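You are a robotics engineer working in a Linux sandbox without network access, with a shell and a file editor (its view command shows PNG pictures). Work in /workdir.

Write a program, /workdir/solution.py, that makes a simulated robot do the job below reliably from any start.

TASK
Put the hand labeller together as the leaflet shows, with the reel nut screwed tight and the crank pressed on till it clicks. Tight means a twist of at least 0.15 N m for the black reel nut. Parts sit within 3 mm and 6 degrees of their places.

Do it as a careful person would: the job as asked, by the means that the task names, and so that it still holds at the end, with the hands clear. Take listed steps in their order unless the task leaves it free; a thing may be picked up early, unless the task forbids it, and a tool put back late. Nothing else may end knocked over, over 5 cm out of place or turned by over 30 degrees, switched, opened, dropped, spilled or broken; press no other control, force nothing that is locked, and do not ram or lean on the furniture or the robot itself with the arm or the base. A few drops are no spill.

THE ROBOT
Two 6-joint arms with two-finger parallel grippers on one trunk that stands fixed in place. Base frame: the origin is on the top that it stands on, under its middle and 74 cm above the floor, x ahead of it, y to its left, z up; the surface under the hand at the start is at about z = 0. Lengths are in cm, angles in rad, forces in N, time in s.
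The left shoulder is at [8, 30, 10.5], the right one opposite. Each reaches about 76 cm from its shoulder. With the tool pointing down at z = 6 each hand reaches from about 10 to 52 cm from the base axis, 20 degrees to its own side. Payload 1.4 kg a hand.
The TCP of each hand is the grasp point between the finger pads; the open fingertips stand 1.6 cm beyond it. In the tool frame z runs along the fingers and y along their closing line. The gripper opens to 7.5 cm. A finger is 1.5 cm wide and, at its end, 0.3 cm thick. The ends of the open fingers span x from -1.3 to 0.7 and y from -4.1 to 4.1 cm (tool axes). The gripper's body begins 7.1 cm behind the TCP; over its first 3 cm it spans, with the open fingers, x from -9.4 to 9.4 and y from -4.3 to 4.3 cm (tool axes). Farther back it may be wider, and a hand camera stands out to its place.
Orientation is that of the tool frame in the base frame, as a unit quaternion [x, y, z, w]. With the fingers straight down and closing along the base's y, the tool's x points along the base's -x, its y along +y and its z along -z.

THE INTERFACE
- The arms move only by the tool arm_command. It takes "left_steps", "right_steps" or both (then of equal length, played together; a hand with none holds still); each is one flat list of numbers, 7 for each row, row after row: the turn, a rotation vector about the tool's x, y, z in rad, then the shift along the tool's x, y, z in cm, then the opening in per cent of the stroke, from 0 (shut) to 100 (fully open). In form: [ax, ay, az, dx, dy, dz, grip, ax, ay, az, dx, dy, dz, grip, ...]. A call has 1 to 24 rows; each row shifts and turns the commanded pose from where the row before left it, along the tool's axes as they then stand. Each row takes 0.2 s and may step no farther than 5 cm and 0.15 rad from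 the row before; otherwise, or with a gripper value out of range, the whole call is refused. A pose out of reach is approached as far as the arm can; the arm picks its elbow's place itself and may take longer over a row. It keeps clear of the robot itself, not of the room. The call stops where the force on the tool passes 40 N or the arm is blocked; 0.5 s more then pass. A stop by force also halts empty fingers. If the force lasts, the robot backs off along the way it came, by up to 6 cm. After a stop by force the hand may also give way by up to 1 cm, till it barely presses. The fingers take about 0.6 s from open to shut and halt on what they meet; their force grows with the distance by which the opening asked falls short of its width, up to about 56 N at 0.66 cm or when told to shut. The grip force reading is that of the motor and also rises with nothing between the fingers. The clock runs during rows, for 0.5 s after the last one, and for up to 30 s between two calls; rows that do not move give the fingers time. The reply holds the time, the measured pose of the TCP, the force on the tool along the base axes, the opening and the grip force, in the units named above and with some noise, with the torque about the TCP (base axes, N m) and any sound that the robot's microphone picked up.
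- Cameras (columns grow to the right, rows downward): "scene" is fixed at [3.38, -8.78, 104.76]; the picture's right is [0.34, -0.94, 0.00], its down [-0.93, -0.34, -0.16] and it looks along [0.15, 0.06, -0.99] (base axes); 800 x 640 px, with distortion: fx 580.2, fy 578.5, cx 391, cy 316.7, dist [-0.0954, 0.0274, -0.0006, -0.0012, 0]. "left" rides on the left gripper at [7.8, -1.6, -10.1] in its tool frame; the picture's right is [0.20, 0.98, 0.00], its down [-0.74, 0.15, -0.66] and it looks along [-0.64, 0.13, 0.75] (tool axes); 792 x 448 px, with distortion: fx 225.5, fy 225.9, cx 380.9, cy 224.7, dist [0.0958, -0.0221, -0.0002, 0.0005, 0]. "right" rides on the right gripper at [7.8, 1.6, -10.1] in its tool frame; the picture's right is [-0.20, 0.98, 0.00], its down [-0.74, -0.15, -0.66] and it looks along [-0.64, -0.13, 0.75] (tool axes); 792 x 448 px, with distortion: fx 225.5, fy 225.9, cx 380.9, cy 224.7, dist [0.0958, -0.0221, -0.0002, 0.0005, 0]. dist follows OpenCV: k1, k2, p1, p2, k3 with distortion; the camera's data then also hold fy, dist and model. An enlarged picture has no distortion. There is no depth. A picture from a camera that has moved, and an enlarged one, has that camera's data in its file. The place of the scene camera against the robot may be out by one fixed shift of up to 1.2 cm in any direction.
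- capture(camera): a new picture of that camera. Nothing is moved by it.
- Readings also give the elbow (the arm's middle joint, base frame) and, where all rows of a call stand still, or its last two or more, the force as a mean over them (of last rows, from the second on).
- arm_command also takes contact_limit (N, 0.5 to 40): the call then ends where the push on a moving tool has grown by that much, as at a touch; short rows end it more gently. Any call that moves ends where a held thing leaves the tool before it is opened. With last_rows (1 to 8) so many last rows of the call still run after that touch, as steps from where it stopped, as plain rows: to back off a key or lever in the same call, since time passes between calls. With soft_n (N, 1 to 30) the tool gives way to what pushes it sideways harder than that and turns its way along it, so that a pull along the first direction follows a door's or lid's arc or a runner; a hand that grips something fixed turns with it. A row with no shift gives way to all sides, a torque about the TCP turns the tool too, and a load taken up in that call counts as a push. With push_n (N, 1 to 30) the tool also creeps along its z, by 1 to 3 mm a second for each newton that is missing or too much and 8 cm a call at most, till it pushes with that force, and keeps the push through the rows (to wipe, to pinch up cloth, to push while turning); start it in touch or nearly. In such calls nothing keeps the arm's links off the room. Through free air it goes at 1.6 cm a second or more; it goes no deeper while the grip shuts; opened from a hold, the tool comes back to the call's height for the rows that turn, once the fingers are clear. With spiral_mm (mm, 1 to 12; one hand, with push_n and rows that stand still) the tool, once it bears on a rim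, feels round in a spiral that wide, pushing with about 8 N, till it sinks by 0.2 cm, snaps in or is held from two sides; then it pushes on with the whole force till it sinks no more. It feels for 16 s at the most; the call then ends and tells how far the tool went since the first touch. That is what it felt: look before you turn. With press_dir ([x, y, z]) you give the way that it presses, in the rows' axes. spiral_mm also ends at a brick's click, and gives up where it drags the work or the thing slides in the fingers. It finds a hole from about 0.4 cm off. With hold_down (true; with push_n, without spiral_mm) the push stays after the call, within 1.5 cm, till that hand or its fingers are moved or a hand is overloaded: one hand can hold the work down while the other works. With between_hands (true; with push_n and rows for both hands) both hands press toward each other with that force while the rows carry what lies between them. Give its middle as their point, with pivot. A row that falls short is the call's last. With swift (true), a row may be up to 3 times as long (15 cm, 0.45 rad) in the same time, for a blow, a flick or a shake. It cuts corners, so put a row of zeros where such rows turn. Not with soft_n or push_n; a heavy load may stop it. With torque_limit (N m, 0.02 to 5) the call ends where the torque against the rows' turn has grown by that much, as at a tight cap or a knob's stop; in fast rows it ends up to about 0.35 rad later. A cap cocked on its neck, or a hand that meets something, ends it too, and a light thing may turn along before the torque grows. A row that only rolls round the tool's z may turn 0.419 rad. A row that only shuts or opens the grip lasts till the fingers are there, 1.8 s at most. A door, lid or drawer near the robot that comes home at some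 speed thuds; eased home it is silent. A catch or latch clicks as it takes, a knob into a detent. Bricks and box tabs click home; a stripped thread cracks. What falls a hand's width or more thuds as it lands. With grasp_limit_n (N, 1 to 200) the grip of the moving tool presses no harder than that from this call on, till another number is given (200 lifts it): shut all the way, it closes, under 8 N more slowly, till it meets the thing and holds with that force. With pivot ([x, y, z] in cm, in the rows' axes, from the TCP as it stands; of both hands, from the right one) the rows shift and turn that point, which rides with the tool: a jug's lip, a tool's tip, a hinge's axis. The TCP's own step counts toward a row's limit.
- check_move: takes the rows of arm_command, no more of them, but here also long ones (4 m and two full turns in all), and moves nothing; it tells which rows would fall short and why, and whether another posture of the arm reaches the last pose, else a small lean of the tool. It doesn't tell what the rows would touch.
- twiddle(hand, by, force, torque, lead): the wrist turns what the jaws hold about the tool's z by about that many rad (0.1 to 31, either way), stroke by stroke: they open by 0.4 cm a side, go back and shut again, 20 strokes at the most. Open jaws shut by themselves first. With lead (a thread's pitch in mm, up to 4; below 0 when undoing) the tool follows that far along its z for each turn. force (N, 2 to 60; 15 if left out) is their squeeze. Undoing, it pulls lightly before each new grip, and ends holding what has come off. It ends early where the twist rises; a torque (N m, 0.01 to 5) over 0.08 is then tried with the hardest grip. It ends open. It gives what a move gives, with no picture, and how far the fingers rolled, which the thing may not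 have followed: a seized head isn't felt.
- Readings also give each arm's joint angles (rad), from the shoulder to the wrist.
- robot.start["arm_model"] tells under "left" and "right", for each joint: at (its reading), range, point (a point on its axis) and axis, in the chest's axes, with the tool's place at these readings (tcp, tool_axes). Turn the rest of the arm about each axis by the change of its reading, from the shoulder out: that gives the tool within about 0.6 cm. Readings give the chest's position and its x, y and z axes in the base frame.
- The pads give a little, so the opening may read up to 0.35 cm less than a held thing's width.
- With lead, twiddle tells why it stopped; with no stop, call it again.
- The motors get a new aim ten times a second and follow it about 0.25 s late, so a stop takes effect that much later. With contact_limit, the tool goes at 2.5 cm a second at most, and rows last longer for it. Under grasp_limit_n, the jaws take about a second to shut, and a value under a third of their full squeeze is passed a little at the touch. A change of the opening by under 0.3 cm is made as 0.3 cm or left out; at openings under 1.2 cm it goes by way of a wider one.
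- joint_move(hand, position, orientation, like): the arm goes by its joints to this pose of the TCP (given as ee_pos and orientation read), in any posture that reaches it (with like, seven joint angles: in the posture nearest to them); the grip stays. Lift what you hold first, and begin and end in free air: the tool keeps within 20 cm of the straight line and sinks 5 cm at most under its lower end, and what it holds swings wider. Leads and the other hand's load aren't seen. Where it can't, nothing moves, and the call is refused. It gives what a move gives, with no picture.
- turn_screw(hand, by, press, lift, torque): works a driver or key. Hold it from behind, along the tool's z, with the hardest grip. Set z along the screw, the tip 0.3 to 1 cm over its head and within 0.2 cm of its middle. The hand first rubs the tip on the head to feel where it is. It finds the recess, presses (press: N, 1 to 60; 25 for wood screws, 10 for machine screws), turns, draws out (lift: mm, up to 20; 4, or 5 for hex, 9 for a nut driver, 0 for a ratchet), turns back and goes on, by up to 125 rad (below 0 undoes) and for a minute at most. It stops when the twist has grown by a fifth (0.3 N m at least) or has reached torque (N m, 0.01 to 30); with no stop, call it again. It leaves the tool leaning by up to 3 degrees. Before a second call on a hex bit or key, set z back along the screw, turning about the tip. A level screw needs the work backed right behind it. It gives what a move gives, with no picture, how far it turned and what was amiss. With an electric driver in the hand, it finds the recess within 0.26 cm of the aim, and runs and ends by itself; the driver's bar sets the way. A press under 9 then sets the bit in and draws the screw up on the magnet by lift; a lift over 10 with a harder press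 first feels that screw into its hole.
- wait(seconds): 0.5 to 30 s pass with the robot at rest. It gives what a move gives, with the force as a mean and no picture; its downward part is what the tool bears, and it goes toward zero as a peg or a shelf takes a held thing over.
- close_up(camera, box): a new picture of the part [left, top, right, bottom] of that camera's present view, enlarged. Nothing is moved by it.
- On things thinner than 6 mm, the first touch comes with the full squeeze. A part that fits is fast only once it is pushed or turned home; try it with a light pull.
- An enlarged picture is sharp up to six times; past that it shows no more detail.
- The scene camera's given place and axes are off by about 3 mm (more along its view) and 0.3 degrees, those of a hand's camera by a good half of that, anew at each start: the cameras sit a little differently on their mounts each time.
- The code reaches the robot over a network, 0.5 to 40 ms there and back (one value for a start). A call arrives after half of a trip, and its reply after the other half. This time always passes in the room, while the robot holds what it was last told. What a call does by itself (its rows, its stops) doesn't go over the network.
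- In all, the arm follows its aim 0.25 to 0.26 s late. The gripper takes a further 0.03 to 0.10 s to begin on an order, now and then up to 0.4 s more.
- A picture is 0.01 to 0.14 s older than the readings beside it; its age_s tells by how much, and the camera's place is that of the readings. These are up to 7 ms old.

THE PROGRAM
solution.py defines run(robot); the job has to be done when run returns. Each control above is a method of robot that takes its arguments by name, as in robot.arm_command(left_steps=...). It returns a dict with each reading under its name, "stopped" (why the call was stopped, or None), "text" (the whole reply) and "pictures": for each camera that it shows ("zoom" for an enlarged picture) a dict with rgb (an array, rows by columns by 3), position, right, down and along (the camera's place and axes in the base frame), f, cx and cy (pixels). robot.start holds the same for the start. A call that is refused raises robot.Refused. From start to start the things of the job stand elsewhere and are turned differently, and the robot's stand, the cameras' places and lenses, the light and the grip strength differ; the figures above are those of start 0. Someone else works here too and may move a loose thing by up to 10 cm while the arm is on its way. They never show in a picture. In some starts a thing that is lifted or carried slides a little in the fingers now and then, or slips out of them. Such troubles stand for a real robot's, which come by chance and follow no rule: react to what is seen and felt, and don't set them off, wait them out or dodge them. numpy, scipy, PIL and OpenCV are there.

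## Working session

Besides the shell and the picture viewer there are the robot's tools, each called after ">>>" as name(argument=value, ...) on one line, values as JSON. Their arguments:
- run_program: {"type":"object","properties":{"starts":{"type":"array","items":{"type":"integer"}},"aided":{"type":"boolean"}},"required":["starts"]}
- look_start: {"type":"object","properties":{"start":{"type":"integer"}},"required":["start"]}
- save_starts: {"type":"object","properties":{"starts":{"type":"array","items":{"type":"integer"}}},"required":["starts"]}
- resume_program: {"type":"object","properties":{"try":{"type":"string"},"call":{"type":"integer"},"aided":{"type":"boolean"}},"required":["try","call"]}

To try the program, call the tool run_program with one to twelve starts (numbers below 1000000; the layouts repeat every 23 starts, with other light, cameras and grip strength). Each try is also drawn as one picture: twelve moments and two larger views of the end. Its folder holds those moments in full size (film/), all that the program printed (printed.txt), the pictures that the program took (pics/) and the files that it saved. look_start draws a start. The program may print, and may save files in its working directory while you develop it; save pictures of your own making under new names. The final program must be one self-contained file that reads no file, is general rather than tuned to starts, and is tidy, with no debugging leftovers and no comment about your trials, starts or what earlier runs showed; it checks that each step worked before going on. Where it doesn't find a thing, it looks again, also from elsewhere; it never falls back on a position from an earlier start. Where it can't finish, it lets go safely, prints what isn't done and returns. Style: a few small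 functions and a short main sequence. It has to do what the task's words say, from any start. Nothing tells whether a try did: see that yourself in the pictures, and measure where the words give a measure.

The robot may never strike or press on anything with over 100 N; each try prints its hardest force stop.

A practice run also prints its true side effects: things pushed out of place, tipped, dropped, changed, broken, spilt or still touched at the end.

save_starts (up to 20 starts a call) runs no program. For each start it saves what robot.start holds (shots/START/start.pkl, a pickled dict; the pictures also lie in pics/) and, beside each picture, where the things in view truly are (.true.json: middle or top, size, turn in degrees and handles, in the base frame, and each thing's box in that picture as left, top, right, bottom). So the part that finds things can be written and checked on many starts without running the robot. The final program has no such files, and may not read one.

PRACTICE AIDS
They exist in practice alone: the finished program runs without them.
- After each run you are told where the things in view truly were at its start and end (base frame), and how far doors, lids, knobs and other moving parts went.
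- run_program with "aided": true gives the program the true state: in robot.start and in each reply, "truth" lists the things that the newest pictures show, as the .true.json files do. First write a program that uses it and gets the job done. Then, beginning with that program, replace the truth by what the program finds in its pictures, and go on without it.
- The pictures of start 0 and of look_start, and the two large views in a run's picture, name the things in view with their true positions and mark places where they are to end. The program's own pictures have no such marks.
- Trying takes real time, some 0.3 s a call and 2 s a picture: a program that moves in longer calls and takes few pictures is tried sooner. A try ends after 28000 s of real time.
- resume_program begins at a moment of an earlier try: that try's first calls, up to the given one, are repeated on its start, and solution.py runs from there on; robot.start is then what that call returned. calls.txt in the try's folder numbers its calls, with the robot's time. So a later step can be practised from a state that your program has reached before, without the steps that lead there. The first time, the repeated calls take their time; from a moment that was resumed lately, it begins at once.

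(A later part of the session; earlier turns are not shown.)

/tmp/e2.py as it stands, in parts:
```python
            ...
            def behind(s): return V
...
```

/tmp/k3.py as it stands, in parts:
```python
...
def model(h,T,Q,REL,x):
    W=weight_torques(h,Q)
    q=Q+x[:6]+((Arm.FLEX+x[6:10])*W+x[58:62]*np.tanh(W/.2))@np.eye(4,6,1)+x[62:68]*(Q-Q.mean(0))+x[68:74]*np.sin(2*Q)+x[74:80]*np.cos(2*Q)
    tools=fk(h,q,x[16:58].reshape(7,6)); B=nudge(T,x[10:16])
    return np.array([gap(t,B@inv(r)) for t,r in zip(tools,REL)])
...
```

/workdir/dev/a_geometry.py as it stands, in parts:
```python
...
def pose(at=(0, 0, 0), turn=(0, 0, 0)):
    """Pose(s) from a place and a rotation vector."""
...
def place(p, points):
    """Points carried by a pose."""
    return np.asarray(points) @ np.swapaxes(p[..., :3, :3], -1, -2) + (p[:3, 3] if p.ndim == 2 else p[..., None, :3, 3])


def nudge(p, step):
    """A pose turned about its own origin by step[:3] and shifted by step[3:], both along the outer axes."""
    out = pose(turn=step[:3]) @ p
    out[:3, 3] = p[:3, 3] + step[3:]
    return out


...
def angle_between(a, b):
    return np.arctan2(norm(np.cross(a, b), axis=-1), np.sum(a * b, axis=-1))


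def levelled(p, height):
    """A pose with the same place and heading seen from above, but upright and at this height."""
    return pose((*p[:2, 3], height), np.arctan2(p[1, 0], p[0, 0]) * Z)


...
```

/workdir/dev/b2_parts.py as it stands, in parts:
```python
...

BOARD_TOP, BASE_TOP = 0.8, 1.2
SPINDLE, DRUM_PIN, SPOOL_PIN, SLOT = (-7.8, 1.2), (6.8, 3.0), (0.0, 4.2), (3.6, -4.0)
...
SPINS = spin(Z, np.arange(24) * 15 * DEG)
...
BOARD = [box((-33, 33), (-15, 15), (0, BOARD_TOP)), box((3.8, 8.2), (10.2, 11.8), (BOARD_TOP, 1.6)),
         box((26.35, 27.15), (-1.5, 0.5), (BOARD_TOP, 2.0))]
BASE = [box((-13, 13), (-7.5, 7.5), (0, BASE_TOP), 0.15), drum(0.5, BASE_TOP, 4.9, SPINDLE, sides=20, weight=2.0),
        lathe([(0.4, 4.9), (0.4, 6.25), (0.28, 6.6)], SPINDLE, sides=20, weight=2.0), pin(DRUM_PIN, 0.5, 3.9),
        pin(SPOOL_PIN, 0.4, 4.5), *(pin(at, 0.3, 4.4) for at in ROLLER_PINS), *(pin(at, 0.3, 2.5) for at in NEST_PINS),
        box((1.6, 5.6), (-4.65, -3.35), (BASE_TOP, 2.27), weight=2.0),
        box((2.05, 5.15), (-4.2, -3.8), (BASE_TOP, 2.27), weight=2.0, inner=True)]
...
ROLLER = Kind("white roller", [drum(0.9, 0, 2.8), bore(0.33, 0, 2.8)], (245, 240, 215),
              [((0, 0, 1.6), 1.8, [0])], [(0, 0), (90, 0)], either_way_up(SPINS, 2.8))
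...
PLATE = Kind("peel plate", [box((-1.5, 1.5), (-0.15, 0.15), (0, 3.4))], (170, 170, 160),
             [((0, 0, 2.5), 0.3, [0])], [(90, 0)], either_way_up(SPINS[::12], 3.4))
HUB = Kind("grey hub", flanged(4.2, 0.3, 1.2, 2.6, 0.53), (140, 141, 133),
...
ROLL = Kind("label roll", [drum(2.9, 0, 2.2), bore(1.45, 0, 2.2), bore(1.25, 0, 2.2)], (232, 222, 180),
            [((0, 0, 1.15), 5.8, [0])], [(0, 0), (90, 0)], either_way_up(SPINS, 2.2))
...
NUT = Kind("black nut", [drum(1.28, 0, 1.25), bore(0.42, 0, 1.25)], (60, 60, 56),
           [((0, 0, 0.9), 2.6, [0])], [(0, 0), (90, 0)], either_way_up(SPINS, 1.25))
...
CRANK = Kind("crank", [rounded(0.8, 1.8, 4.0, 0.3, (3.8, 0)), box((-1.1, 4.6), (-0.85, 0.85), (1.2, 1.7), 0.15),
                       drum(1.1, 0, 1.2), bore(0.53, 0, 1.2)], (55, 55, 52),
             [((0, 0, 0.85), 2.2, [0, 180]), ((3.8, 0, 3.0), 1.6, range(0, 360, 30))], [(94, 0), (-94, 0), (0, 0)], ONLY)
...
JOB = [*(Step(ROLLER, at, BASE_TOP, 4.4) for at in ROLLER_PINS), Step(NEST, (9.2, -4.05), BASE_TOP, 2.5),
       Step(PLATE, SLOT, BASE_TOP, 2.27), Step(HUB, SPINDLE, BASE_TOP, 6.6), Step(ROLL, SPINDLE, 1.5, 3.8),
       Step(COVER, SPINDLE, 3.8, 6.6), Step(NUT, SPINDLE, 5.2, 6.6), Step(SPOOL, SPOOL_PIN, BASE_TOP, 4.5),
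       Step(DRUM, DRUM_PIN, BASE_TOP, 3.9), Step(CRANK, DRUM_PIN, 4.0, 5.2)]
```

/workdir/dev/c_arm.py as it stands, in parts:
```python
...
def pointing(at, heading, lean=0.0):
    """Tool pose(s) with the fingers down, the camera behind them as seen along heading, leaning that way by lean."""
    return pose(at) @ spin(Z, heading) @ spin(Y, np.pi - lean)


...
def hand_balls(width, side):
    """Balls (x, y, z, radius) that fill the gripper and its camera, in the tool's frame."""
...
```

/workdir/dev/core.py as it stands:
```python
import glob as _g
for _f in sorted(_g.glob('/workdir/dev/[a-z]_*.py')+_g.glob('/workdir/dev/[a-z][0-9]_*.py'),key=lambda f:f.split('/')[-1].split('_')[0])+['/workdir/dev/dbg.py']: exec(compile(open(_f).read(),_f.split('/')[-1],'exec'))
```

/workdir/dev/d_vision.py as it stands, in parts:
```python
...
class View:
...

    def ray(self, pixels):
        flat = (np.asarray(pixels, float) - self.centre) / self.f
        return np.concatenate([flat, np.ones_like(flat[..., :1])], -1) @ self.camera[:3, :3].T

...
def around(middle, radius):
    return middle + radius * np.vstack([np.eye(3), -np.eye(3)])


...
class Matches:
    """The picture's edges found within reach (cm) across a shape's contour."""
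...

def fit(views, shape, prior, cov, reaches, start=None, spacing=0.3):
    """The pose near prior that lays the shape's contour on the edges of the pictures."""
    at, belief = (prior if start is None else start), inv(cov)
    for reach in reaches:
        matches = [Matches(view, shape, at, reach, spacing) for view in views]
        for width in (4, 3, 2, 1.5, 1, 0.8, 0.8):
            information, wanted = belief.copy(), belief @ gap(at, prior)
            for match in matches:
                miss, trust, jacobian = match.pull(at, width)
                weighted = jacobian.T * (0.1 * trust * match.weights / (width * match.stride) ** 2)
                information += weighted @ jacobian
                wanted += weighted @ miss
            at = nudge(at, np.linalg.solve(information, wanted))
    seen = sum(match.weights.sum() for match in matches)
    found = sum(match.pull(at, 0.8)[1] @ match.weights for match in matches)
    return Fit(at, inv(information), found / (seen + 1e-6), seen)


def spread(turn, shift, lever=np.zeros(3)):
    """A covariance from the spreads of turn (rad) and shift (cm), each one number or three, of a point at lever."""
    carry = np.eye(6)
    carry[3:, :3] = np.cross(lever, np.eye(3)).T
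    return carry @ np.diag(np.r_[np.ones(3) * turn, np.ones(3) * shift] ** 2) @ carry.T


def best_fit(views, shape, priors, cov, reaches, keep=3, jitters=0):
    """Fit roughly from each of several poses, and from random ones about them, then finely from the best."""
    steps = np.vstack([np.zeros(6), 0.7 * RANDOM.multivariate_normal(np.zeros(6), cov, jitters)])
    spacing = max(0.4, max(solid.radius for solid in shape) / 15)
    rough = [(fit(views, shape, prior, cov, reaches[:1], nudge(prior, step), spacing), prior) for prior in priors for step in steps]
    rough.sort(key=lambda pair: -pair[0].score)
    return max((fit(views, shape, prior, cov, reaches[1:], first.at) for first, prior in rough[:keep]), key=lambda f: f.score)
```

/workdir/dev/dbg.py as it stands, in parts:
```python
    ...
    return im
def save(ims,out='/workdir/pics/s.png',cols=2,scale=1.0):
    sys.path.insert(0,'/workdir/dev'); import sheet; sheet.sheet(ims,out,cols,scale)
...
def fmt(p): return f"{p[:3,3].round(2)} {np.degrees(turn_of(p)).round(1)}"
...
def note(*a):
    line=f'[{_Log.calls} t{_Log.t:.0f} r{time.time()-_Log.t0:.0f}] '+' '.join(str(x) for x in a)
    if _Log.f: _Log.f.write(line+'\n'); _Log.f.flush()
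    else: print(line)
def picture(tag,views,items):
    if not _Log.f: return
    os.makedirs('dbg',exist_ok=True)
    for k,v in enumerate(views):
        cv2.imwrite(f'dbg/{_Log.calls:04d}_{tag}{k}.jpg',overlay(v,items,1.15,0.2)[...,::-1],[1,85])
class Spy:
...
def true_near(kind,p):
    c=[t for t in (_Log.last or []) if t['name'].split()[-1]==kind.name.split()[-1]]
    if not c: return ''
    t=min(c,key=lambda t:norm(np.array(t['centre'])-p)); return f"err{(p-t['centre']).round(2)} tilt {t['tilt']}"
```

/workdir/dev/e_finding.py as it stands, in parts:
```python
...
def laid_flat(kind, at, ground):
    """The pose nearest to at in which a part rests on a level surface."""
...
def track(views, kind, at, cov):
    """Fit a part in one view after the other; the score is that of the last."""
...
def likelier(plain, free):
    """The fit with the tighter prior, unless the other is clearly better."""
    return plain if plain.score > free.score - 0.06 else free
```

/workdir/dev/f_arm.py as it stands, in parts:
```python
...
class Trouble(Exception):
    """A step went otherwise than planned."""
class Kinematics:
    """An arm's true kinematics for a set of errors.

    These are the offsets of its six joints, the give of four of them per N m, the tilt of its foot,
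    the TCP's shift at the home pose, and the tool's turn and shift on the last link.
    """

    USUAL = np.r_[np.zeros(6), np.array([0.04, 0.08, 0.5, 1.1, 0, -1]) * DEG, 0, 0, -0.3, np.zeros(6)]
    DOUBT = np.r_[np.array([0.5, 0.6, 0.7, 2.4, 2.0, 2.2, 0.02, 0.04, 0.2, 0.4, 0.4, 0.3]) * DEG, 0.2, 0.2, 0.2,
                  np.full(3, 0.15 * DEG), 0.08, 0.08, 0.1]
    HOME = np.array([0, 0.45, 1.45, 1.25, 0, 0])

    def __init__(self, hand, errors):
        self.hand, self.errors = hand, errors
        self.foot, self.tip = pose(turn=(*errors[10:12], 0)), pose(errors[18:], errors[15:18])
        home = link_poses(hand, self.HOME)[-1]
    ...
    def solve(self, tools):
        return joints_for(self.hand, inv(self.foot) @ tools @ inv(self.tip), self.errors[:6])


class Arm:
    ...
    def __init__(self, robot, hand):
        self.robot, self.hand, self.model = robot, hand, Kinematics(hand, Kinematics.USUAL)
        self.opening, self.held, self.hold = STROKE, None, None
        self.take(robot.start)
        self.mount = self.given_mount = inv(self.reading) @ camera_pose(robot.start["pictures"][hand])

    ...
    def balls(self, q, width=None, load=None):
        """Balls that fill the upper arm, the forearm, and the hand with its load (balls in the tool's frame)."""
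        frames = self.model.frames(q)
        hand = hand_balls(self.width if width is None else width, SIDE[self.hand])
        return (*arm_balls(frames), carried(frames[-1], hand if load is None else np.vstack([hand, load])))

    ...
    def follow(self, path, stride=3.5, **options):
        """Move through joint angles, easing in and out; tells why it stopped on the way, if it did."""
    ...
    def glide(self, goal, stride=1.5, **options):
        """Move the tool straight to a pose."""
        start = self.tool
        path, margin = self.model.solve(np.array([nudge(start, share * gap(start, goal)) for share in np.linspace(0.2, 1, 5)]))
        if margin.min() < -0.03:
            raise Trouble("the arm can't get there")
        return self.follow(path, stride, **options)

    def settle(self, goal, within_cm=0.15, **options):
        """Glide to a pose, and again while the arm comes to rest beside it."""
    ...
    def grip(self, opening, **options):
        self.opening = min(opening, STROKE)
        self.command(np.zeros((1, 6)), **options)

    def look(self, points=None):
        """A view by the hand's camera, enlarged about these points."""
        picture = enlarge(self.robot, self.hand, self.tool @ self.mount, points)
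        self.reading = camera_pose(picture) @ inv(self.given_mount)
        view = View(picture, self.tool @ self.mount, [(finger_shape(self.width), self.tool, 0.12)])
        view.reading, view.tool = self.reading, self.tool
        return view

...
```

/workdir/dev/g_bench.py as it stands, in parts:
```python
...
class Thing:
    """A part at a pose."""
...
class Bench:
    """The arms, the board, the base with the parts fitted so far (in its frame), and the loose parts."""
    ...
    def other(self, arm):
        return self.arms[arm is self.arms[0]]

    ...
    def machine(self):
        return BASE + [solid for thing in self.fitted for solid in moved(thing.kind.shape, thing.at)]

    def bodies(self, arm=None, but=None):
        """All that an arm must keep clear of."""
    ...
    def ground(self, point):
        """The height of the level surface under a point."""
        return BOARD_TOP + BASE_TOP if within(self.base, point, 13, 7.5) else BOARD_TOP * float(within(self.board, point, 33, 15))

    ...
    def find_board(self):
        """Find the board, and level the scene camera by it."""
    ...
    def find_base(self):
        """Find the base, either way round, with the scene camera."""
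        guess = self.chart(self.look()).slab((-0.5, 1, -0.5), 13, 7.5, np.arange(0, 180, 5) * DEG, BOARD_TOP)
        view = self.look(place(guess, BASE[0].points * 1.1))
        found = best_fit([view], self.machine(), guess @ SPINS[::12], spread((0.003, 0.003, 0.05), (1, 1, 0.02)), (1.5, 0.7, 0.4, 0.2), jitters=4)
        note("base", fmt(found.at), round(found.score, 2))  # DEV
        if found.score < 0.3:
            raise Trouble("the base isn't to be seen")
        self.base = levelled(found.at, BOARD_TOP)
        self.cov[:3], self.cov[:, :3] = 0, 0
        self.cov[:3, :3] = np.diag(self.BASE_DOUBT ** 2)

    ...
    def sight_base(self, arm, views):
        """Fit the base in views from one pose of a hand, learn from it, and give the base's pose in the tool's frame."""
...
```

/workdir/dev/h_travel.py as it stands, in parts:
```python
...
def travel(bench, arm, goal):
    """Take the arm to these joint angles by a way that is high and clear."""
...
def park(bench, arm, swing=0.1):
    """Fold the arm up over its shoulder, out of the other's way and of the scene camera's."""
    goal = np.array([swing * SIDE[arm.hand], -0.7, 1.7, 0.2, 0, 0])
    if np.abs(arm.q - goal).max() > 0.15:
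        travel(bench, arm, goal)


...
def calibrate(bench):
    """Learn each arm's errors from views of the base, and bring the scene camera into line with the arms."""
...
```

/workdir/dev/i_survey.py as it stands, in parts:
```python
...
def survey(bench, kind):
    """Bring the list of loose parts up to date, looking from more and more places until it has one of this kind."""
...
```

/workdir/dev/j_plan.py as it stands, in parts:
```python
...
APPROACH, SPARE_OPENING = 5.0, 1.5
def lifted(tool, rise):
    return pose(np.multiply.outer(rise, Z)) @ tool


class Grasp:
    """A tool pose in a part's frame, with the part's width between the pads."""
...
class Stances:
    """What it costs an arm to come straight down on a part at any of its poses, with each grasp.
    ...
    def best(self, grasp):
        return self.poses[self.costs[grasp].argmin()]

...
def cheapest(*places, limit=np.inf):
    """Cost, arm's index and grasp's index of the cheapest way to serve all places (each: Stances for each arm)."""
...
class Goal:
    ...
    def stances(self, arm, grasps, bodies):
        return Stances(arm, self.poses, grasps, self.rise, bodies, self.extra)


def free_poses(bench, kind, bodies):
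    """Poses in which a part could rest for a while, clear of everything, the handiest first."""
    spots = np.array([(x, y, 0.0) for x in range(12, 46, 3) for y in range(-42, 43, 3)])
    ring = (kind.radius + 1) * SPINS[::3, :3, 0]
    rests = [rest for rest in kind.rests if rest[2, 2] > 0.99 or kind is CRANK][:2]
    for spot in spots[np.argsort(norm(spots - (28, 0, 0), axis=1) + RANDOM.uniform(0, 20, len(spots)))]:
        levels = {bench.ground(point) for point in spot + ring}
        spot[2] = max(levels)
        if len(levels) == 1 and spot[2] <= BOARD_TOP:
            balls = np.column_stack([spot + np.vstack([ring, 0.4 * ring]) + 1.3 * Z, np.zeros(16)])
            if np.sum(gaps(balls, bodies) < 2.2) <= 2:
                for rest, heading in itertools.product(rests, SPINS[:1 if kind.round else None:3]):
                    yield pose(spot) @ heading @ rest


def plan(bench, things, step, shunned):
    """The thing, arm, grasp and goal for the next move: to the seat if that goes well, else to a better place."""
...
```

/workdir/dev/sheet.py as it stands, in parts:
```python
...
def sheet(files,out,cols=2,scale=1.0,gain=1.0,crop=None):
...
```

```bash
cd /workdir; python - <<'E'
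s=open('dev/b2_parts.py').read()
s=s.replace("[((0, 0, 2.5), 0.3, [0])], [(90, 0)],","[((0, 0, 2.5), 0.3, [0])], [(90, 0), (0, 0)],")
open('dev/b2_parts.py','w').write(s)
s=open('dev/j_plan.py').read()
s=s.replace("rests = [rest for rest in kind.rests if rest[2, 2] > 0.99 or kind is CRANK][:2]","rests = kind.rests[:1 if kind is PLATE else 2]")
s=s.replace("itertools.product(rests, SPINS[:1 if kind.round else None:3]):\n                    yield pose(spot) @ heading @ rest","itertools.product(rests, SPINS[::3]):\n                    if heading[0, 0] == 1 or not (kind.round and rest[2, 2] == 1):\n                        yield pose(spot) @ heading @ rest")
s=s.replace("""        return Stances(arm, self.poses, grasps, self.rise, bodies, self.extra)""","""        leans = np.array([[angle_between(grasp.tool[:3, 2], -Z)] for grasp in grasps])
        return Stances(arm, self.poses, grasps, self.rise, bodies, self.extra + 60 * leans * (self.kind is NUT and bool(self.step)))""")
open('dev/j_plan.py','w').write(s)
s=open('dev/f_arm.py').read()
s=s.replace("hand_balls(self.width if width is None else width,","hand_balls(max(self.width, self.opening) if width is None else width,")
s=s.replace("self.opening, self.held, self.hold = STROKE, None, None","self.opening, self.held, self.hold, self.first_hold = STROKE, None, None, None")
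open('dev/f_arm.py','w').write(s)
E
cat > dev/k_steps.py <<'E'


# ---------------------------------------------------------------- taking a part and putting it on

def measure(bench, views, thing, guess):
    """A loose part's pose from the hand's views of it, flat on the surface under it unless they clearly show otherwise."""
    hiding = [(bench.machine(), bench.base, 0.2), (BOARD[1:], bench.board, 0.1)]
    hiding += [(other.kind.shape, other.at, 0.3) for other in bench.loose if other is not thing]
    views, kind = [view.behind(hiding) for view in views], thing.kind
    flat = laid_flat(kind, guess, bench.ground(place(guess, kind.middle)))
    plain = track(views, kind, flat, spread((0.012, 0.012, 0.1), (0.4, 0.4, 0.1)))
    free = track(views, kind, guess, spread(0.12, 0.4, guess[:3, :3] @ kind.middle))
    found = likelier(plain, free)
    note("measure", kind.name, f"flat {plain.score:.2f} free {free.score:.2f} seen {found.seen:.0f}", fmt(found.at), "sd", np.sqrt(np.diag(found.cov))[3:].round(2), "free-flat", gap(plain.at, free.at).round(2), true_near(kind, place(found.at, kind.middle)))  # DEV
    picture("measure", views[-1:], [(kind.shape, found.at)])  # DEV
    return found


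def sight_load(arm, view):
    """See how the held part sits between the fingers."""
    kind, tool = arm.held.kind, view.tool
    axes, lever = np.kron(np.eye(2), tool[:3, :3]), Z - arm.first_hold[:3, 3]
    plain, free = (track([view], kind, tool @ arm.first_hold, axes @ spread(turn, shift, lever) @ axes.T)
                   for turn, shift in (((0.01, 0.015, 0.015), (0.04, 0.03, 0.04)), ((0.04, 0.2, 0.1), (0.4, 0.04, 0.4))))
    found = likelier(plain, free)
    note("load", f"plain {plain.score:.2f} free {free.score:.2f} seen {found.seen:.0f} w {arm.width}", "plain", gap(arm.first_hold, inv(tool) @ plain.at).round(3), "free", gap(arm.first_hold, inv(tool) @ free.at).round(3))  # DEV
    picture("load", [view], [(kind.shape, found.at)])  # DEV
    arm.hold = inv(tool) @ found.at
    if found is free:
        arm.first_hold = arm.hold
    return found


def look_at(arm, kind, at, margin=1.0):
    return arm.look(around(place(at, kind.middle), kind.radius + margin))


def take(bench, arm, thing, grasp):
    """Grip a loose part, guided by the hand's camera, and lift it."""
    park(bench, bench.other(arm))
    arm.opening = min(grasp.width + SPARE_OPENING, STROKE)
    travel(bench, arm, arm.model.solve(lifted(thing.at @ grasp.tool, APPROACH))[0])
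    guess, views = thing.at, []
    for rise, closeness in ((APPROACH, 2.0), (2.2, 0.2), (0, 0.1)):
        arm.settle(lifted(thing.at @ grasp.tool, rise), closeness)
        views.append(look_at(arm, thing.kind, thing.at))
        found = measure(bench, views, thing, guess)
        if found.score < 0.3:
            raise Trouble(f"the {thing.kind.name} isn't where it was")
        thing.at = found.at
    arm.settle(thing.at @ grasp.tool, 0.15)
    shift = gap(inv(grasp.tool), inv(arm.tool) @ thing.at)
    arm.grip(0, grasp_limit_n=15 if thing.kind is ROLL else 25)
    note("gripped", arm.width, arm.reply[arm.hand + "_grasp_force"], shift.round(3))  # DEV
    if not -0.45 < arm.width - grasp.width < 0.2:
        raise Trouble(f"the {thing.kind.name} isn't between the fingers as it should be")
    bench.loose.remove(thing)
    arm.held = thing
    arm.hold = arm.first_hold = nudge(inv(grasp.tool), shift * (0, 1, 0, 1, 0, 1))
    arm.glide(lifted(arm.tool, APPROACH))
    sight_load(arm, look_at(arm, thing.kind, arm.tool @ arm.hold))


def let_go(bench, arm, rise):
    """Open the fingers and take them straight up."""
    thing, arm.held = arm.held, None
    thing.at = arm.tool @ arm.hold
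    arm.grip(arm.width + SPARE_OPENING + 0.1)
    arm.glide(lifted(arm.tool, rise))
    return thing


def bring(bench, arm, goal):
    """Carry the held part to above its goal; gives the pose that it is to have there."""
    stances = goal.stances(arm, [Grasp(inv(arm.hold), arm.width, 0)], bench.bodies(arm))
    if cheapest([stances])[0] == np.inf:
        raise Trouble(f"the {goal.kind.name} can't be put down as it is held")
    travel(bench, arm, arm.model.solve(lifted(stances.best(0) @ inv(arm.hold), goal.rise))[0])
    return stances.best(0)


def set_aside(bench, arm, goal):
    at = bring(bench, arm, goal)
    sight_load(arm, look_at(arm, goal.kind, arm.tool @ arm.hold))
    arm.settle(lifted(at @ inv(arm.hold), 0.6), 0.3)
    arm.settle(lifted(at @ inv(arm.hold), 0.03), 0.1)
    bench.loose.append(let_go(bench, arm, APPROACH))


def aim(bench, arm, seat):
    """Look at the base and the held part; gives the tool's pose for the part to be at seat (in the base's frame)."""
    kind = goal_kind = arm.held.kind
    near = np.vstack([around(place(at, kind.middle), kind.radius + 0.5) for at in (arm.tool @ arm.hold, bench.base @ seat)])
    views = [arm.look(place(bench.base, BASE[0].points * 1.1)), arm.look(near)]
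    sight_load(arm, views[1])
    base = bench.sight_base(arm, views)
    return arm.tool @ base @ seat @ inv(arm.hold)


def insert(bench, arm, goal):
    """Put the held part on its seat."""
    step = goal.step
    seat = inv(bench.base) @ bring(bench, arm, goal)
    arm.settle(lifted(aim(bench, arm, seat), step.travel + 0.5), 0.15)
    home = aim(bench, arm, seat)
    arm.settle(lifted(home, step.travel + 0.3), 0.06)
    note("entry", gap(home, arm.tool).round(3))  # DEV
    stopped = arm.glide(lifted(home, -0.2), 0.5, contact_limit=8)
    note("down", stopped, gap(home, arm.tool).round(3), arm.reply[arm.hand + "_force"])  # DEV
    for k in range(3):
        if gap(home, arm.tool)[5] > 0.15:
            stopped = arm.glide(lifted(home, -0.2), 0.5, contact_limit=8)
            note("down", stopped, gap(home, arm.tool).round(3), arm.reply[arm.hand + "_force"])  # DEV
    thing = let_go(bench, arm, APPROACH)
    view = look_at(arm, thing.kind, bench.base @ seat, 2)
    found = track([view.behind([(bench.machine(), bench.base, 0.05)])], thing.kind, bench.base @ seat, spread(0.02, (0.06, 0.06, 0.6)))
    note("seated?", thing.kind.name, f"{found.score:.2f}", gap(bench.base @ seat, found.at).round(2), true_near(thing.kind, place(bench.base @ seat, thing.kind.middle)))  # DEV
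    picture("seated", [view], [(thing.kind.shape, found.at)])  # DEV
    bench.fitted.append(Thing(thing.kind, seat))
E
cat > solution.py <<'E'
exec(open('/workdir/dev/core.py').read())
def run(robot):
    robot=Spy(robot)
    bench=Bench(robot)
    for arm in bench.arms: park(bench,arm)
    board=bench.find_board(); bench.find_base(); bench.board=board
    calibrate(bench)
    survey(bench,ROLLER)
    for step in JOB[:7]+JOB[8:10]:
        while True:
            thing,arm,grasp,goal=plan(bench,[t for t in bench.loose if t.kind is step.kind],step,[])
            take(bench,arm,thing,grasp)
            if goal.step: insert(bench,arm,goal); break
            set_aside(bench,arm,goal)
    for arm in bench.arms: park(bench,arm)
E
python /tmp/p.py 9 2
```

```text
9 roller 0.9l 0/0 | roller 12.4l 80/10 HALT[23. -5.] 52s | roller 4.5l 38/52 | nest 2.9r 10/10 | plate 1.5l 10/10 | hub 1.1l 10/10 | roll 1.2l 10/10 | cover 1.1l 0/0 | nut 1.2l 0/0 | spool 1.8r 20/20 | drum 1.3r 10/10 | crank 2.1r 10/10
2 roller 1.1r 10/10 | roller 1.2r 10/10 | nest 7.6r 0/0 HALT[ 15. -15.] 2s | nest 1.5r 0/0 | plate 2.0r 20/20 | hub 1.2l 10/10 | roll 1.9r 20/20 | cover 1.2l 10/10 | nut 3.2l 0/0 | spool 1.4r 10/10 | drum 1.3r 10/10 | crank 6.3r 52/42
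```

>>> run_program(starts=[7], aided=true)

```text
start 7: the program crashed; ended at 167 s after 130 calls; force stops 0; side effects: none; picture: runs/010_start7/film.png
truly, at the start (base frame, cm): labeller base middle [28.0, 8.0, 4.3], turned -90.0 degrees; grey reel hub middle [44.4, 38.3, 2.1], turned 142.0 degrees; ampoule label roll middle [29.5, 26.5, 1.9], turned -90.0 degrees; red reel cover middle [20.7, 38.6, 1.5], turned -166.0 degrees; white guide roller middle [11.3, -0.3, 1.4], turned -114.0 degrees; white guide roller middle [8.3, -9.4, 1.4], turned -138.0 degrees; steel peel plate middle [41.0, 2.0, 2.5], turned -90.0 degrees; blue take-up spool middle [26.8, -13.0, 2.3], turned 74.0 degrees; black drive drum middle [39.4, -3.9, 2.8], turned -96.0 degrees; orange ampoule nest middle [18.0, -15.2, 1.6], turned -3.0 degrees; black reel nut middle [43.1, 10.2, 1.5], turned -161.0 degrees; crank middle [33.6, -18.1, 1.8], turned 96.0 degrees; labeller work board middle [30.0, 8.0, 1.0], turned -90.0 degrees; labeller leaflet middle [57.5, 8.0, 13.3], turned -90.0 degrees
truly, at the end (base frame, cm): labeller base middle [28.0, 8.0, 4.3], turned -90.0 degrees; grey reel hub middle [44.4, 38.3, 2.1], turned 142.0 degrees; ampoule label roll middle [29.5, 26.5, 1.9], turned -90.0 degrees; red reel cover middle [20.7, 38.6, 1.5], turned -166.0 degrees; white guide roller middle [26.2, 7.6, 3.7], turned -38.0 degrees; white guide roller middle [22.8, 11.6, 3.7], turned -154.0 degrees; steel peel plate middle [41.0, 2.0, 2.5], turned -90.0 degrees; blue take-up spool middle [26.8, -13.0, 2.3], turned 74.0 degrees; black drive drum middle [39.4, -3.9, 2.8], turned -96.0 degrees; orange ampoule nest middle [23.9, -1.2, 3.1], turned -90.0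 degrees; black reel nut middle [43.1, 10.2, 1.5], turned -161.0 degrees; labeller work board middle [30.0, 8.0, 1.0], turned -90.0 degrees; labeller leaflet middle [57.5, 8.0, 13.3], turned -90.0 degrees
Traceback (most recent call last):
  File "solution.py", line 12, in run
    take(bench,arm,thing,grasp)
    ~~~~^^^^^^^^^^^^^^^^^^^^^^^
  File "k_steps.py", line 49, in take
<run_path>.Trouble: the peel plate isn't where it was
```

```bash
cd /workdir; grep -v 'travel\|mount' runs/010_start7/log.txt | cut -c1-230 | tail -n +13; grep contact_limit runs/010_start7/raw.txt | cut -c1-330
```

```text
[35 t62 r57] search red cover 0.82 [20.8  38.45  0.96] [-0.  -1.4  9.9] err[ 0.08 -0.15  0.16] tilt 0
[36 t62 r58] search blue spool 0.78 [ 26.76 -13.19   1.05] [-0.2 -1.3  0.6] err[-0.08 -0.19  0.2 ] tilt 0
[37 t62 r61] search orange nest 0.74 [ 18.   -15.38   0.46] [-0.7 -1.4 -3.4] err[-0.02 -0.17 -0.34] tilt 0
[38 t62 r62] search grey hub 0.76 [44.47 38.04  1.5 ] [-0.1 -1.4  6.5] err[ 0.04 -0.26  0.7 ] tilt 0
[39 t62 r64] search label roll 0.82 [29.59 26.36  1.07] [ 0.3 -1.5 -1.9] err[ 0.06 -0.14  0.27] tilt 0
[40 t62 r65] search black drum 0.81 [39.38 -4.13  1.37] [-0.3 -1.4  8.2] err[-0.07 -0.22  0.57] tilt 0
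[42 t62 r69] search crank 0.75 [ 31.78 -20.28   2.17] [66.8 75.8 71.3] err[-0.01 -0.24  0.25] tilt 94
[46 t62 r75] search black nut 0.53 [43.4  10.07  0.97] [ 1.9 -4.2  7.9] err[ 0.26 -0.15  0.09] tilt 0
[47 t62 r76] search white roller 0.86 [ 8.3  -9.69  0.04] [-5.  -3.3 -0. ] err[-0.08 -0.17  0.03] tilt 0
[48 t62 r78] search white roller 0.86 [11.49 -0.46  0.05] [-0.5 -4.7 -1. ] err[ 0.08 -0.15  0.05] tilt 0
[49 t62 r79] plate 0.73 [0.12 0.   0.01] [-0.  -0.3 -0.3] err[ 0.13 -0.21  0.01] tilt 0
[49 t62 r79] plan white roller cost 1.1 left lean 0 grip 1.8 seat tilt 5
[52 t76 r84] measure white roller flat 0.82 free 0.83 seen 54 [11.43 -0.44 -0.08] [ -0.4  -0.3 -76. ] sd [0.02 0.04 0.08] free-flat [ 0.    0.   -0.    0.03 -0.06 -0.14] err[ 0.13 -0.13 -0.08] tilt 0
[54 t78 r86] measure white roller flat 0.74 free 0.76 seen 50 [11.51 -0.46 -0.15] [ -0.4  -0.1 -76. ] sd [0.01 0.02 0.05] free-flat [ 0.    0.   -0.    0.01 -0.02 -0.05] err[ 0.22 -0.15 -0.15] tilt 0
[59 t82 r90] measure white roller flat 0.83 free 0.84 seen 50 [11.5  -0.45 -0.21] [ -0.3  -0.  -76. ] sd [0.01 0.02 0.03] free-flat [ 0.    0.   -0.    0.   -0.01 -0.02] err[ 0.2  -0.14 -0.21] tilt 0
[60 t84 r92] gripped 1.67 22.9 [-0.003  0.003 -0.001  0.041  0.038  0.015]
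[62 t86 r95] load plain 0.08 free 0.73 seen 22 w 1.67 plain [-0.     0.001  0.    -0.003  0.    -0.004] free [-0.001  0.001  0.    -0.13  -0.01  -0.004]
[65 t89 r102] load plain 0.78 free 0.79 seen 22 w 1.67 plain [-0.     0.     0.     0.002 -0.    -0.003] free [-0.    -0.001  0.     0.009 -0.002 -0.015]
[65 t89 r103] sight left score 0.66 seen 974 reach 0.5 chi 2 [ 0.04  0.02 -0.  ] [-0.1 -0.2  0.1]
[68 t91 r106] load plain 0.72 free 0.72 seen 22 w 1.67 plain [ 0.    -0.001  0.     0.    -0.001 -0.002] free [ 0.    -0.002  0.     0.008 -0.003 -0.017]
[68 t91 r107] sight left score 0.66 seen 903 reach 0.5 chi 1 [ 0.03  0.01 -0.04] [-0.1 -0.1  0.1]
[70 t94 r109] entry [-0.003  0.001  0.002 -0.006  0.01   3.457]
[71 t96 r113] down stopped in row 10 (left hand): the force on the tool changed by as much as was asked; the commanded pose now lies on the row's line, as far along as the tool got [-0.003  0.001  0.002 -0.012 -0.036  0.063] [-1.2
[74 t99 r117] seated? white roller 0.81 [ 0.   -0.   -0.   -0.04 -0.02  0.08] err[ 0.1  -0.09 -0.3 ] tilt 0
[74 t99 r117] plan white roller cost 1.1 left lean 0 grip 1.8 seat tilt 6
[76 t102 r121] measure white roller flat 0.79 free 0.80 seen 50 [ 8.27 -9.4  -0.08] [  0.1   0.  -30. ] sd [0.04 0.02 0.08] free-flat [-0.   -0.    0.    0.06 -0.03 -0.1 ] err[-0.03  0.   -0.08] tilt 0
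[78 t104 r123] measure white roller flat 0.53 free 0.46 seen 54 [ 8.36 -9.43 -0.11] [  0.1   0.  -30. ] sd [0.03 0.01 0.05] free-flat [-0.   -0.    0.    0.01 -0.01 -0.07] err[ 0.06 -0.03 -0.11] tilt 0
[80 t106 r126] measure white roller flat 0.64 free 0.65 seen 50 [ 8.34 -9.45 -0.17] [ -0.   -0.1 -30. ] sd [0.02 0.01 0.04] free-flat [-0.   -0.    0.    0.02 -0.01 -0.04] err[ 0.04 -0.05 -0.17] tilt 0
[81 t108 r127] gripped 1.68 20.4 [ 0.002 -0.005  0.004 -0.026 -0.103  0.114]
[83 t110 r130] load plain 0.78 free 0.78 seen 22 w 1.68 plain [ 0.001  0.001  0.    -0.067 -0.017 -0.038] free [ 0.002  0.002  0.    -0.081 -0.018 -0.022]
[86 t114 r138] load plain 0.77 free 0.78 seen 22 w 1.68 plain [ 0.001  0.003  0.    -0.064 -0.019 -0.037] free [ 0.003  0.004  0.    -0.081 -0.02  -0.012]
[86 t114 r138] sight left score 0.63 seen 884 reach 0.5 chi 1 [ 0.04 -0.03  0.  ] [-0.   0.  -0.1]
[89 t115 r142] load plain 0.75 free 0.77 seen 21 w 1.68 plain [ 0.001  0.002  0.    -0.066 -0.02  -0.036] free [ 0.002  0.004  0.    -0.088 -0.02  -0.002]
[89 t115 r143] sight left score 0.62 seen 776 reach 0.5 chi 1 [ 0.    0.04 -0.01] [-0.1  0.1 -0.1]
[90 t117 r144] entry [ 0.     0.004 -0.004  0.001  0.027  3.443]
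[91 t119 r149] down None [ 0.003 -0.004 -0.008 -0.048 -0.038  0.04 ] [1.0, 0.5, 5.6]
[94 t122 r152] seated? white roller 0.84 [-0.   -0.    0.    0.01  0.05  0.1 ] err[ 0.11 -0.09 -0.3 ] tilt 0
[94 t122 r152] plan orange nest cost 2.2 right lean 0 grip 4.4 seat tilt 2
[98 t133 r162] measure orange nest flat 0.58 free 0.73 seen 149 [ 17.99 -15.19   0.42] [-0.4 -0.6 -3.3] sd [0.01 0.02 0.03] free-flat [-0.01 -0.   -0.    0.01  0.08 -0.2 ] err[-0.02  0.02 -0.38] tilt 0
[101 t136 r165] measure orange nest flat 0.43 free 0.56 seen 123 [ 17.96 -15.14   0.41] [-0.5 -0.6 -3.2] sd [0.01 0.02 0.02] free-flat [-0.01 -0.    0.    0.    0.1  -0.21] err[-0.05  0.07 -0.39] tilt 0
[104 t138 r168] measure orange nest flat 0.39 free 0.56 seen 123 [ 17.98 -15.13   0.41] [-0.4 -0.7 -3.1] sd [0.01 0.01 0.02] free-flat [-0.   -0.   -0.    0.01  0.12 -0.17] err[-0.03  0.07 -0.39] tilt 0
[105 t141 r172] gripped 4.35 20.4 [-0.001  0.003 -0.003  0.011 -0.071  0.004]
[107 t142 r175] load plain 0.59 free 0.64 seen 106 w 4.35 plain [-0.004  0.008  0.013  0.038 -0.005  0.004] free [-0.011  0.013  0.013  0.045  0.003  0.004]
[110 t147 r183] load plain 0.67 free 0.71 seen 107 w 4.35 plain [-0.    -0.013  0.013  0.034 -0.007 -0.003] free [-0.01  -0.02   0.012  0.054  0.013 -0.048]
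[110 t147 r184] sight right score 0.66 seen 1034 reach 0.5 chi 2 [ 0.06  0.08 -0.02] [ 0. -0.  0.]
[113 t148 r187] load plain 0.67 free 0.74 seen 107 w 4.35 plain [-0.002 -0.015  0.014  0.034 -0.004 -0.009] free [-0.017 -0.027  0.009  0.064  0.028 -0.088]
[113 t148 r188] sight right score 0.66 seen 899 reach 0.5 chi 1 [-0.03 -0.03 -0.02] [-0.1  0.   0.1]
[115 t151 r190] entry [-0.004  0.001  0.001 -0.034 -0.024  1.534]
[116 t153 r193] down None [-0.006  0.003 -0.001  0.01  -0.037  0.08 ] [1.2, 2.4, 5.7]
[119 t155 r198] seated? orange nest 0.80 [ 0.   -0.01  0.   -0.05 -0.04  0.02] err[ 0.17 -0.12 -0.3 ] tilt 0
[119 t155 r198] plan peel plate cost 1.7 right lean 20 grip 0.3 seat tilt 20
[121 t159 r203] measure peel plate flat 0.54 free 0.59 seen 47 [40.98  1.93  0.8 ] [ 0.3  0.1 89.4] sd [0.02 0.1  0.09] free-flat [-0.    0.01  0.01  0.    0.12 -0.17] err[-0.01 -0.08 -0.  ] tilt 0
[123 t161 r206] measure peel plate flat 0.44 free 0.55 seen 44 [41.03  2.21  0.49] [ 0.9 -0.2 89.9] sd [0.03 0.18 0.13] free-flat [ 0.01  0.    0.01  0.03  0.27 -0.29] err[ 0.04  0.19 -0.31] tilt 0
[130 t167 r213] measure peel plate flat 0.09 free 0.08 seen 44 [41.    1.94  0.78] [ 0.2  0.1 89.6] sd [0.03 0.1  0.08] free-flat [ 0.01  0.    0.01  0.02  0.29 -0.31] err[ 0.   -0.06 -0.02] tilt 0
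71 arm_command {'left_steps': (10, [-0.0, -0.0, 0.0, -0.07, -0.1, 3.66], 0), 'contact_limit': 8} -> [26.32, 7.86, 5.17] F[-1.2, 1.3, -0.2] T[-0.03, -0.02, 0.01] w1.67 g23.0 stopped in row 10 (left hand): the force on the tool changed by as much as was asked; the commanded pose now lies on the row's line, as far along as the tool
91 arm_command {'left_steps': (10, [-0.0, -0.0, -0.0, -0.17, -0.06, 3.65], 0), 'contact_limit': 8} -> [23.18, 11.88, 5.31] F[1.0, 0.5, 5.6] T[-0.07, -0.04, 0.01] w1.68 g20.6 None ["left joints allow a turn about the tool's z of: [2.094, -2.094]"]
116 arm_command {'right_steps': (6, [-0.0, -0.0, 0.0, -0.05, -0.02, 1.73], 0), 'contact_limit': 8} -> [23.47, -0.42, 4.84] F[1.2, 2.4, 5.7] T[0.05, -0.07, -0.03] w4.35 g20.2 None ["right joints allow a turn about the tool's z of: [1.047, -3.142]"]
```

```bash
cd /workdir; cat > /tmp/s.py <<'E'
import sys,glob,cv2
sys.path.insert(0,'/workdir/dev'); import sheet
run=glob.glob(f'/workdir/runs/{sys.argv[1]}*')[0]; fs=[]
for p in sys.argv[2:]:
    if p.startswith('x'): continue
    fs+=sorted(glob.glob(f'{run}/dbg/*{p}*'))
sc=[float(a[1:]) for a in sys.argv[2:] if a.startswith('x')] or [.6]
ims=[]
for f in fs:
    im=cv2.imread(f)[...,::-1].copy(); cv2.putText(im,f.split('/')[-1],(5,25),0,.8,(255,255,0),2); ims.append(im)
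sheet.sheet(ims,'/workdir/pics/s.png',3 if sc[0]<.7 else 2,sc[0]); print(len(ims))
E
python /tmp/s.py 010 0121_ 0123_ 0130_ 0068_ 0113_ 0059_ 0119_
```

```text
11
```

View /workdir/pics/s.png

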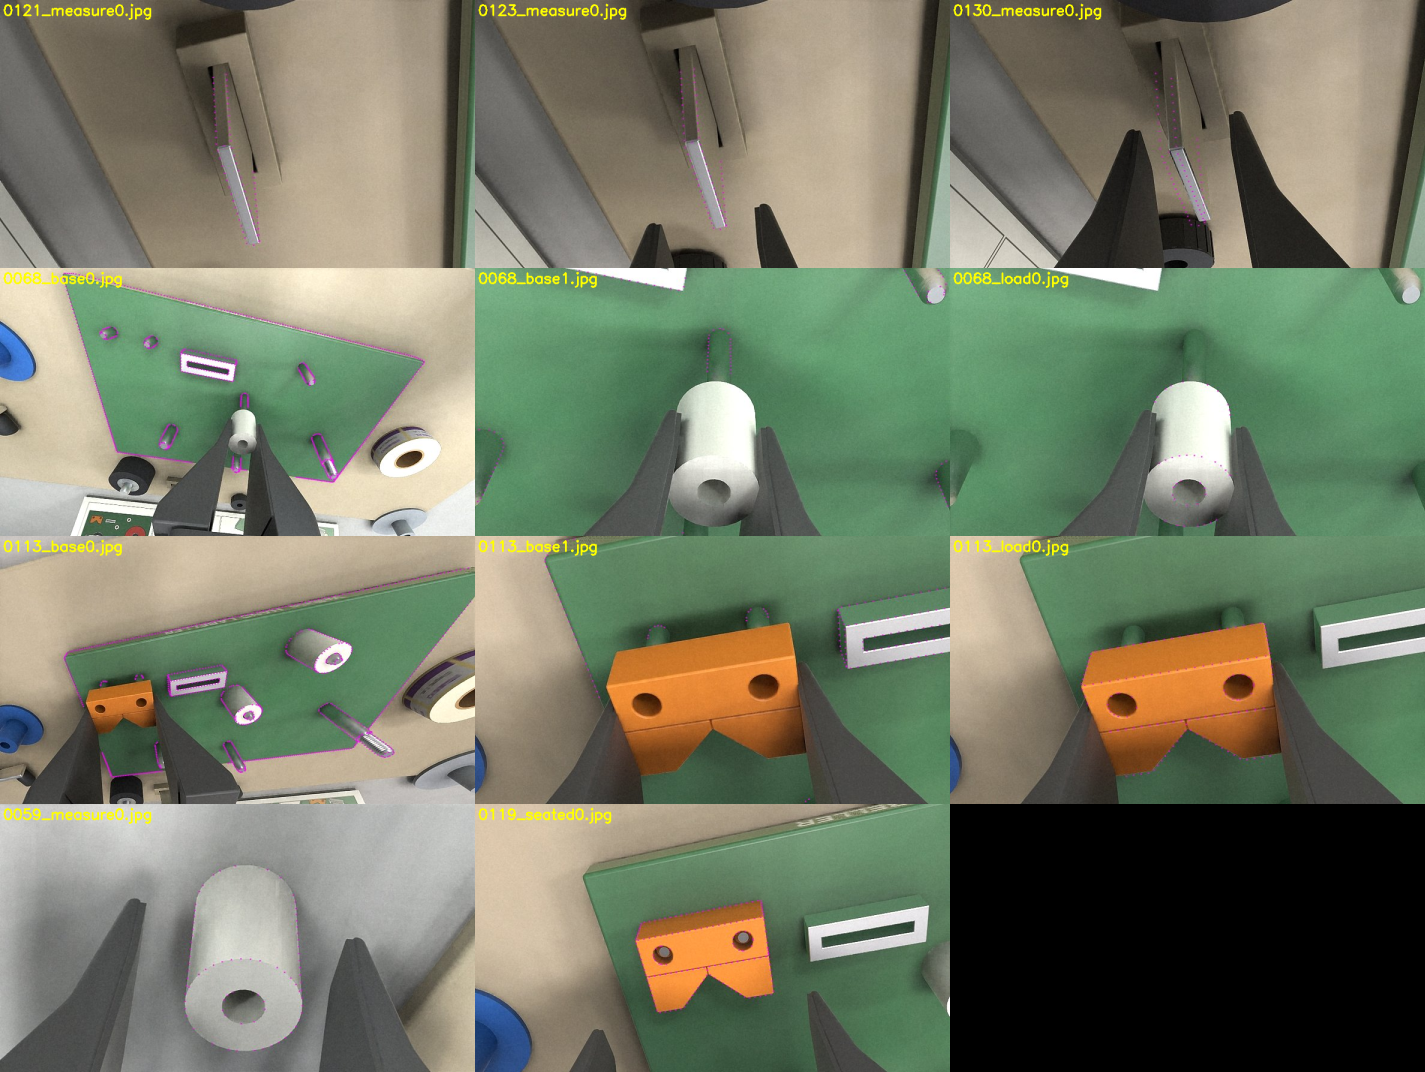

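```bash
cd /workdir; python - <<'E'
s=open('dev/b2_parts.py').read()
s=s.replace("BOARD_TOP, BASE_TOP = 0.8, 1.2","BOARD_TOP, BASE_FOOT, BASE_TOP = 0.8, 1.1, 1.2")
open('dev/b2_parts.py','w').write(s)
s=open('dev/g_bench.py').read()
s=s.replace("return BOARD_TOP + BASE_TOP if","return BASE_FOOT + BASE_TOP if").replace("5) * DEG, BOARD_TOP)","5) * DEG, BASE_FOOT)").replace("levelled(found.at, BOARD_TOP)","levelled(found.at, BASE_FOOT)")
open('dev/g_bench.py','w').write(s)
s=open('dev/f_arm.py').read()
s=s.replace("* DEG, 0, 0, -0.3, np.zeros(6)]","* DEG, np.zeros(9)]")
open('dev/f_arm.py','w').write(s)
s=open('dev/d_vision.py').read()
s=s.replace("""        matches = [Matches(view, shape, at, reach, spacing) for view in views]""","""        matches = [Matches(view, shape, at, reach, spacing or min(0.3, 12 / view.scale(at))) for view in views]""").replace("start=None, spacing=0.3):","start=None, spacing=None):")
s=s.replace('''    def ray(self''','''    def scale(self, at):
        """Pixels per cm at a pose."""
        return self.f / norm(at[:3, 3] - self.camera[:3, 3])

    def ray(self''')
s=s.replace("spacing = max(0.4, max(solid.radius for solid in shape) / 15)","spacing = np.clip(30 / views[0].scale(priors[0]), 0.2, max(0.4, max(solid.radius for solid in shape) / 15))")
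open('dev/d_vision.py','w').write(s)
E
cp solution.py dev/main_dev.txt; cat > solution.py <<'E'
exec(open('/workdir/dev/core.py').read())
def run(robot):
    robot=Spy(robot)
    bench=Bench(robot)
    for arm in bench.arms: park(bench,arm)
    board=bench.find_board(); bench.find_base(); bench.board=board
    calibrate(bench); out=[]
    for arm,p,lean in ((bench.arms[1],(31,8,10),.35),(bench.arms[0],(28,10,10),0)):
        h=np.arctan2(*(p-SHOULDER[arm.hand])[1::-1]); G=pointing(p,h,lean); travel(bench,arm,arm.model.solve(G)[0]); arm.settle(G); q0=arm.q
        bench.sight_base(arm,[arm.look()]); B=bench.base
        for k in range(24):
            dq=RANDOM.normal(size=6)*[.15,.5,1][k%3]*DEG*np.array([1,1,1,2,2,2]); before=arm.q
            arm.follow([q0+dq],1.5)
            v=arm.look(place(B,around(np.array([0,0,2.]),np.array([7,6,1]))))
            f=fit([v],BASE,B,spread(.01,.3),(.4,.2,.1,.07)); true=B@inv(f.at)@v.tool
            out.append((arm.hand,before,arm.q,arm.model.solve(true)[0],gap(v.tool,true),f.score,q0+dq))
        park(bench,arm)
    pickle.dump(out,open('play.pkl','wb'))
E
```

```text
(no output)
```

>>> run_program(starts=[7])

```text
start 7: the program ran to its end; ended at 146 s after 141 calls; force stops 0; side effects: none; picture: runs/011_start7/film.png
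truly, at the start (base frame, cm): labeller base middle [28.0, 8.0, 4.3], turned -90.0 degrees; grey reel hub middle [44.4, 38.3, 2.1], turned 142.0 degrees; ampoule label roll middle [29.5, 26.5, 1.9], turned -90.0 degrees; red reel cover middle [20.7, 38.6, 1.5], turned -166.0 degrees; white guide roller middle [11.3, -0.3, 1.4], turned -114.0 degrees; white guide roller middle [8.3, -9.4, 1.4], turned -138.0 degrees; steel peel plate middle [41.0, 2.0, 2.5], turned -90.0 degrees; blue take-up spool middle [26.8, -13.0, 2.3], turned 74.0 degrees; black drive drum middle [39.4, -3.9, 2.8], turned -96.0 degrees; orange ampoule nest middle [18.0, -15.2, 1.6], turned -3.0 degrees; black reel nut middle [43.1, 10.2, 1.5], turned -161.0 degrees; crank middle [33.6, -18.1, 1.8], turned 96.0 degrees; labeller work board middle [30.0, 8.0, 1.0], turned -90.0 degrees; labeller leaflet middle [57.5, 8.0, 13.3], turned -90.0 degrees
truly, at the end (base frame, cm): labeller base middle [28.0, 8.0, 4.3], turned -90.0 degrees; grey reel hub middle [44.4, 38.3, 2.1], turned 142.0 degrees; ampoule label roll middle [29.5, 26.5, 1.9], turned -90.0 degrees; red reel cover middle [20.7, 38.6, 1.5], turned -166.0 degrees; white guide roller middle [11.3, -0.3, 1.4], turned -114.0 degrees; white guide roller middle [8.3, -9.4, 1.4], turned -138.0 degrees; steel peel plate middle [41.0, 2.0, 2.5], turned -90.0 degrees; blue take-up spool middle [26.8, -13.0, 2.3], turned 74.0 degrees; black drive drum middle [39.4, -3.9, 2.8], turned -96.0 degrees; orange ampoule nest middle [18.0, -15.2, 1.6], turned -3.0 degrees; black reel nut middle [43.1, 10.2, 1.5], turned -161.0 degrees; crank middle [33.6, -18.1, 1.8], turned 96.0 degrees
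```

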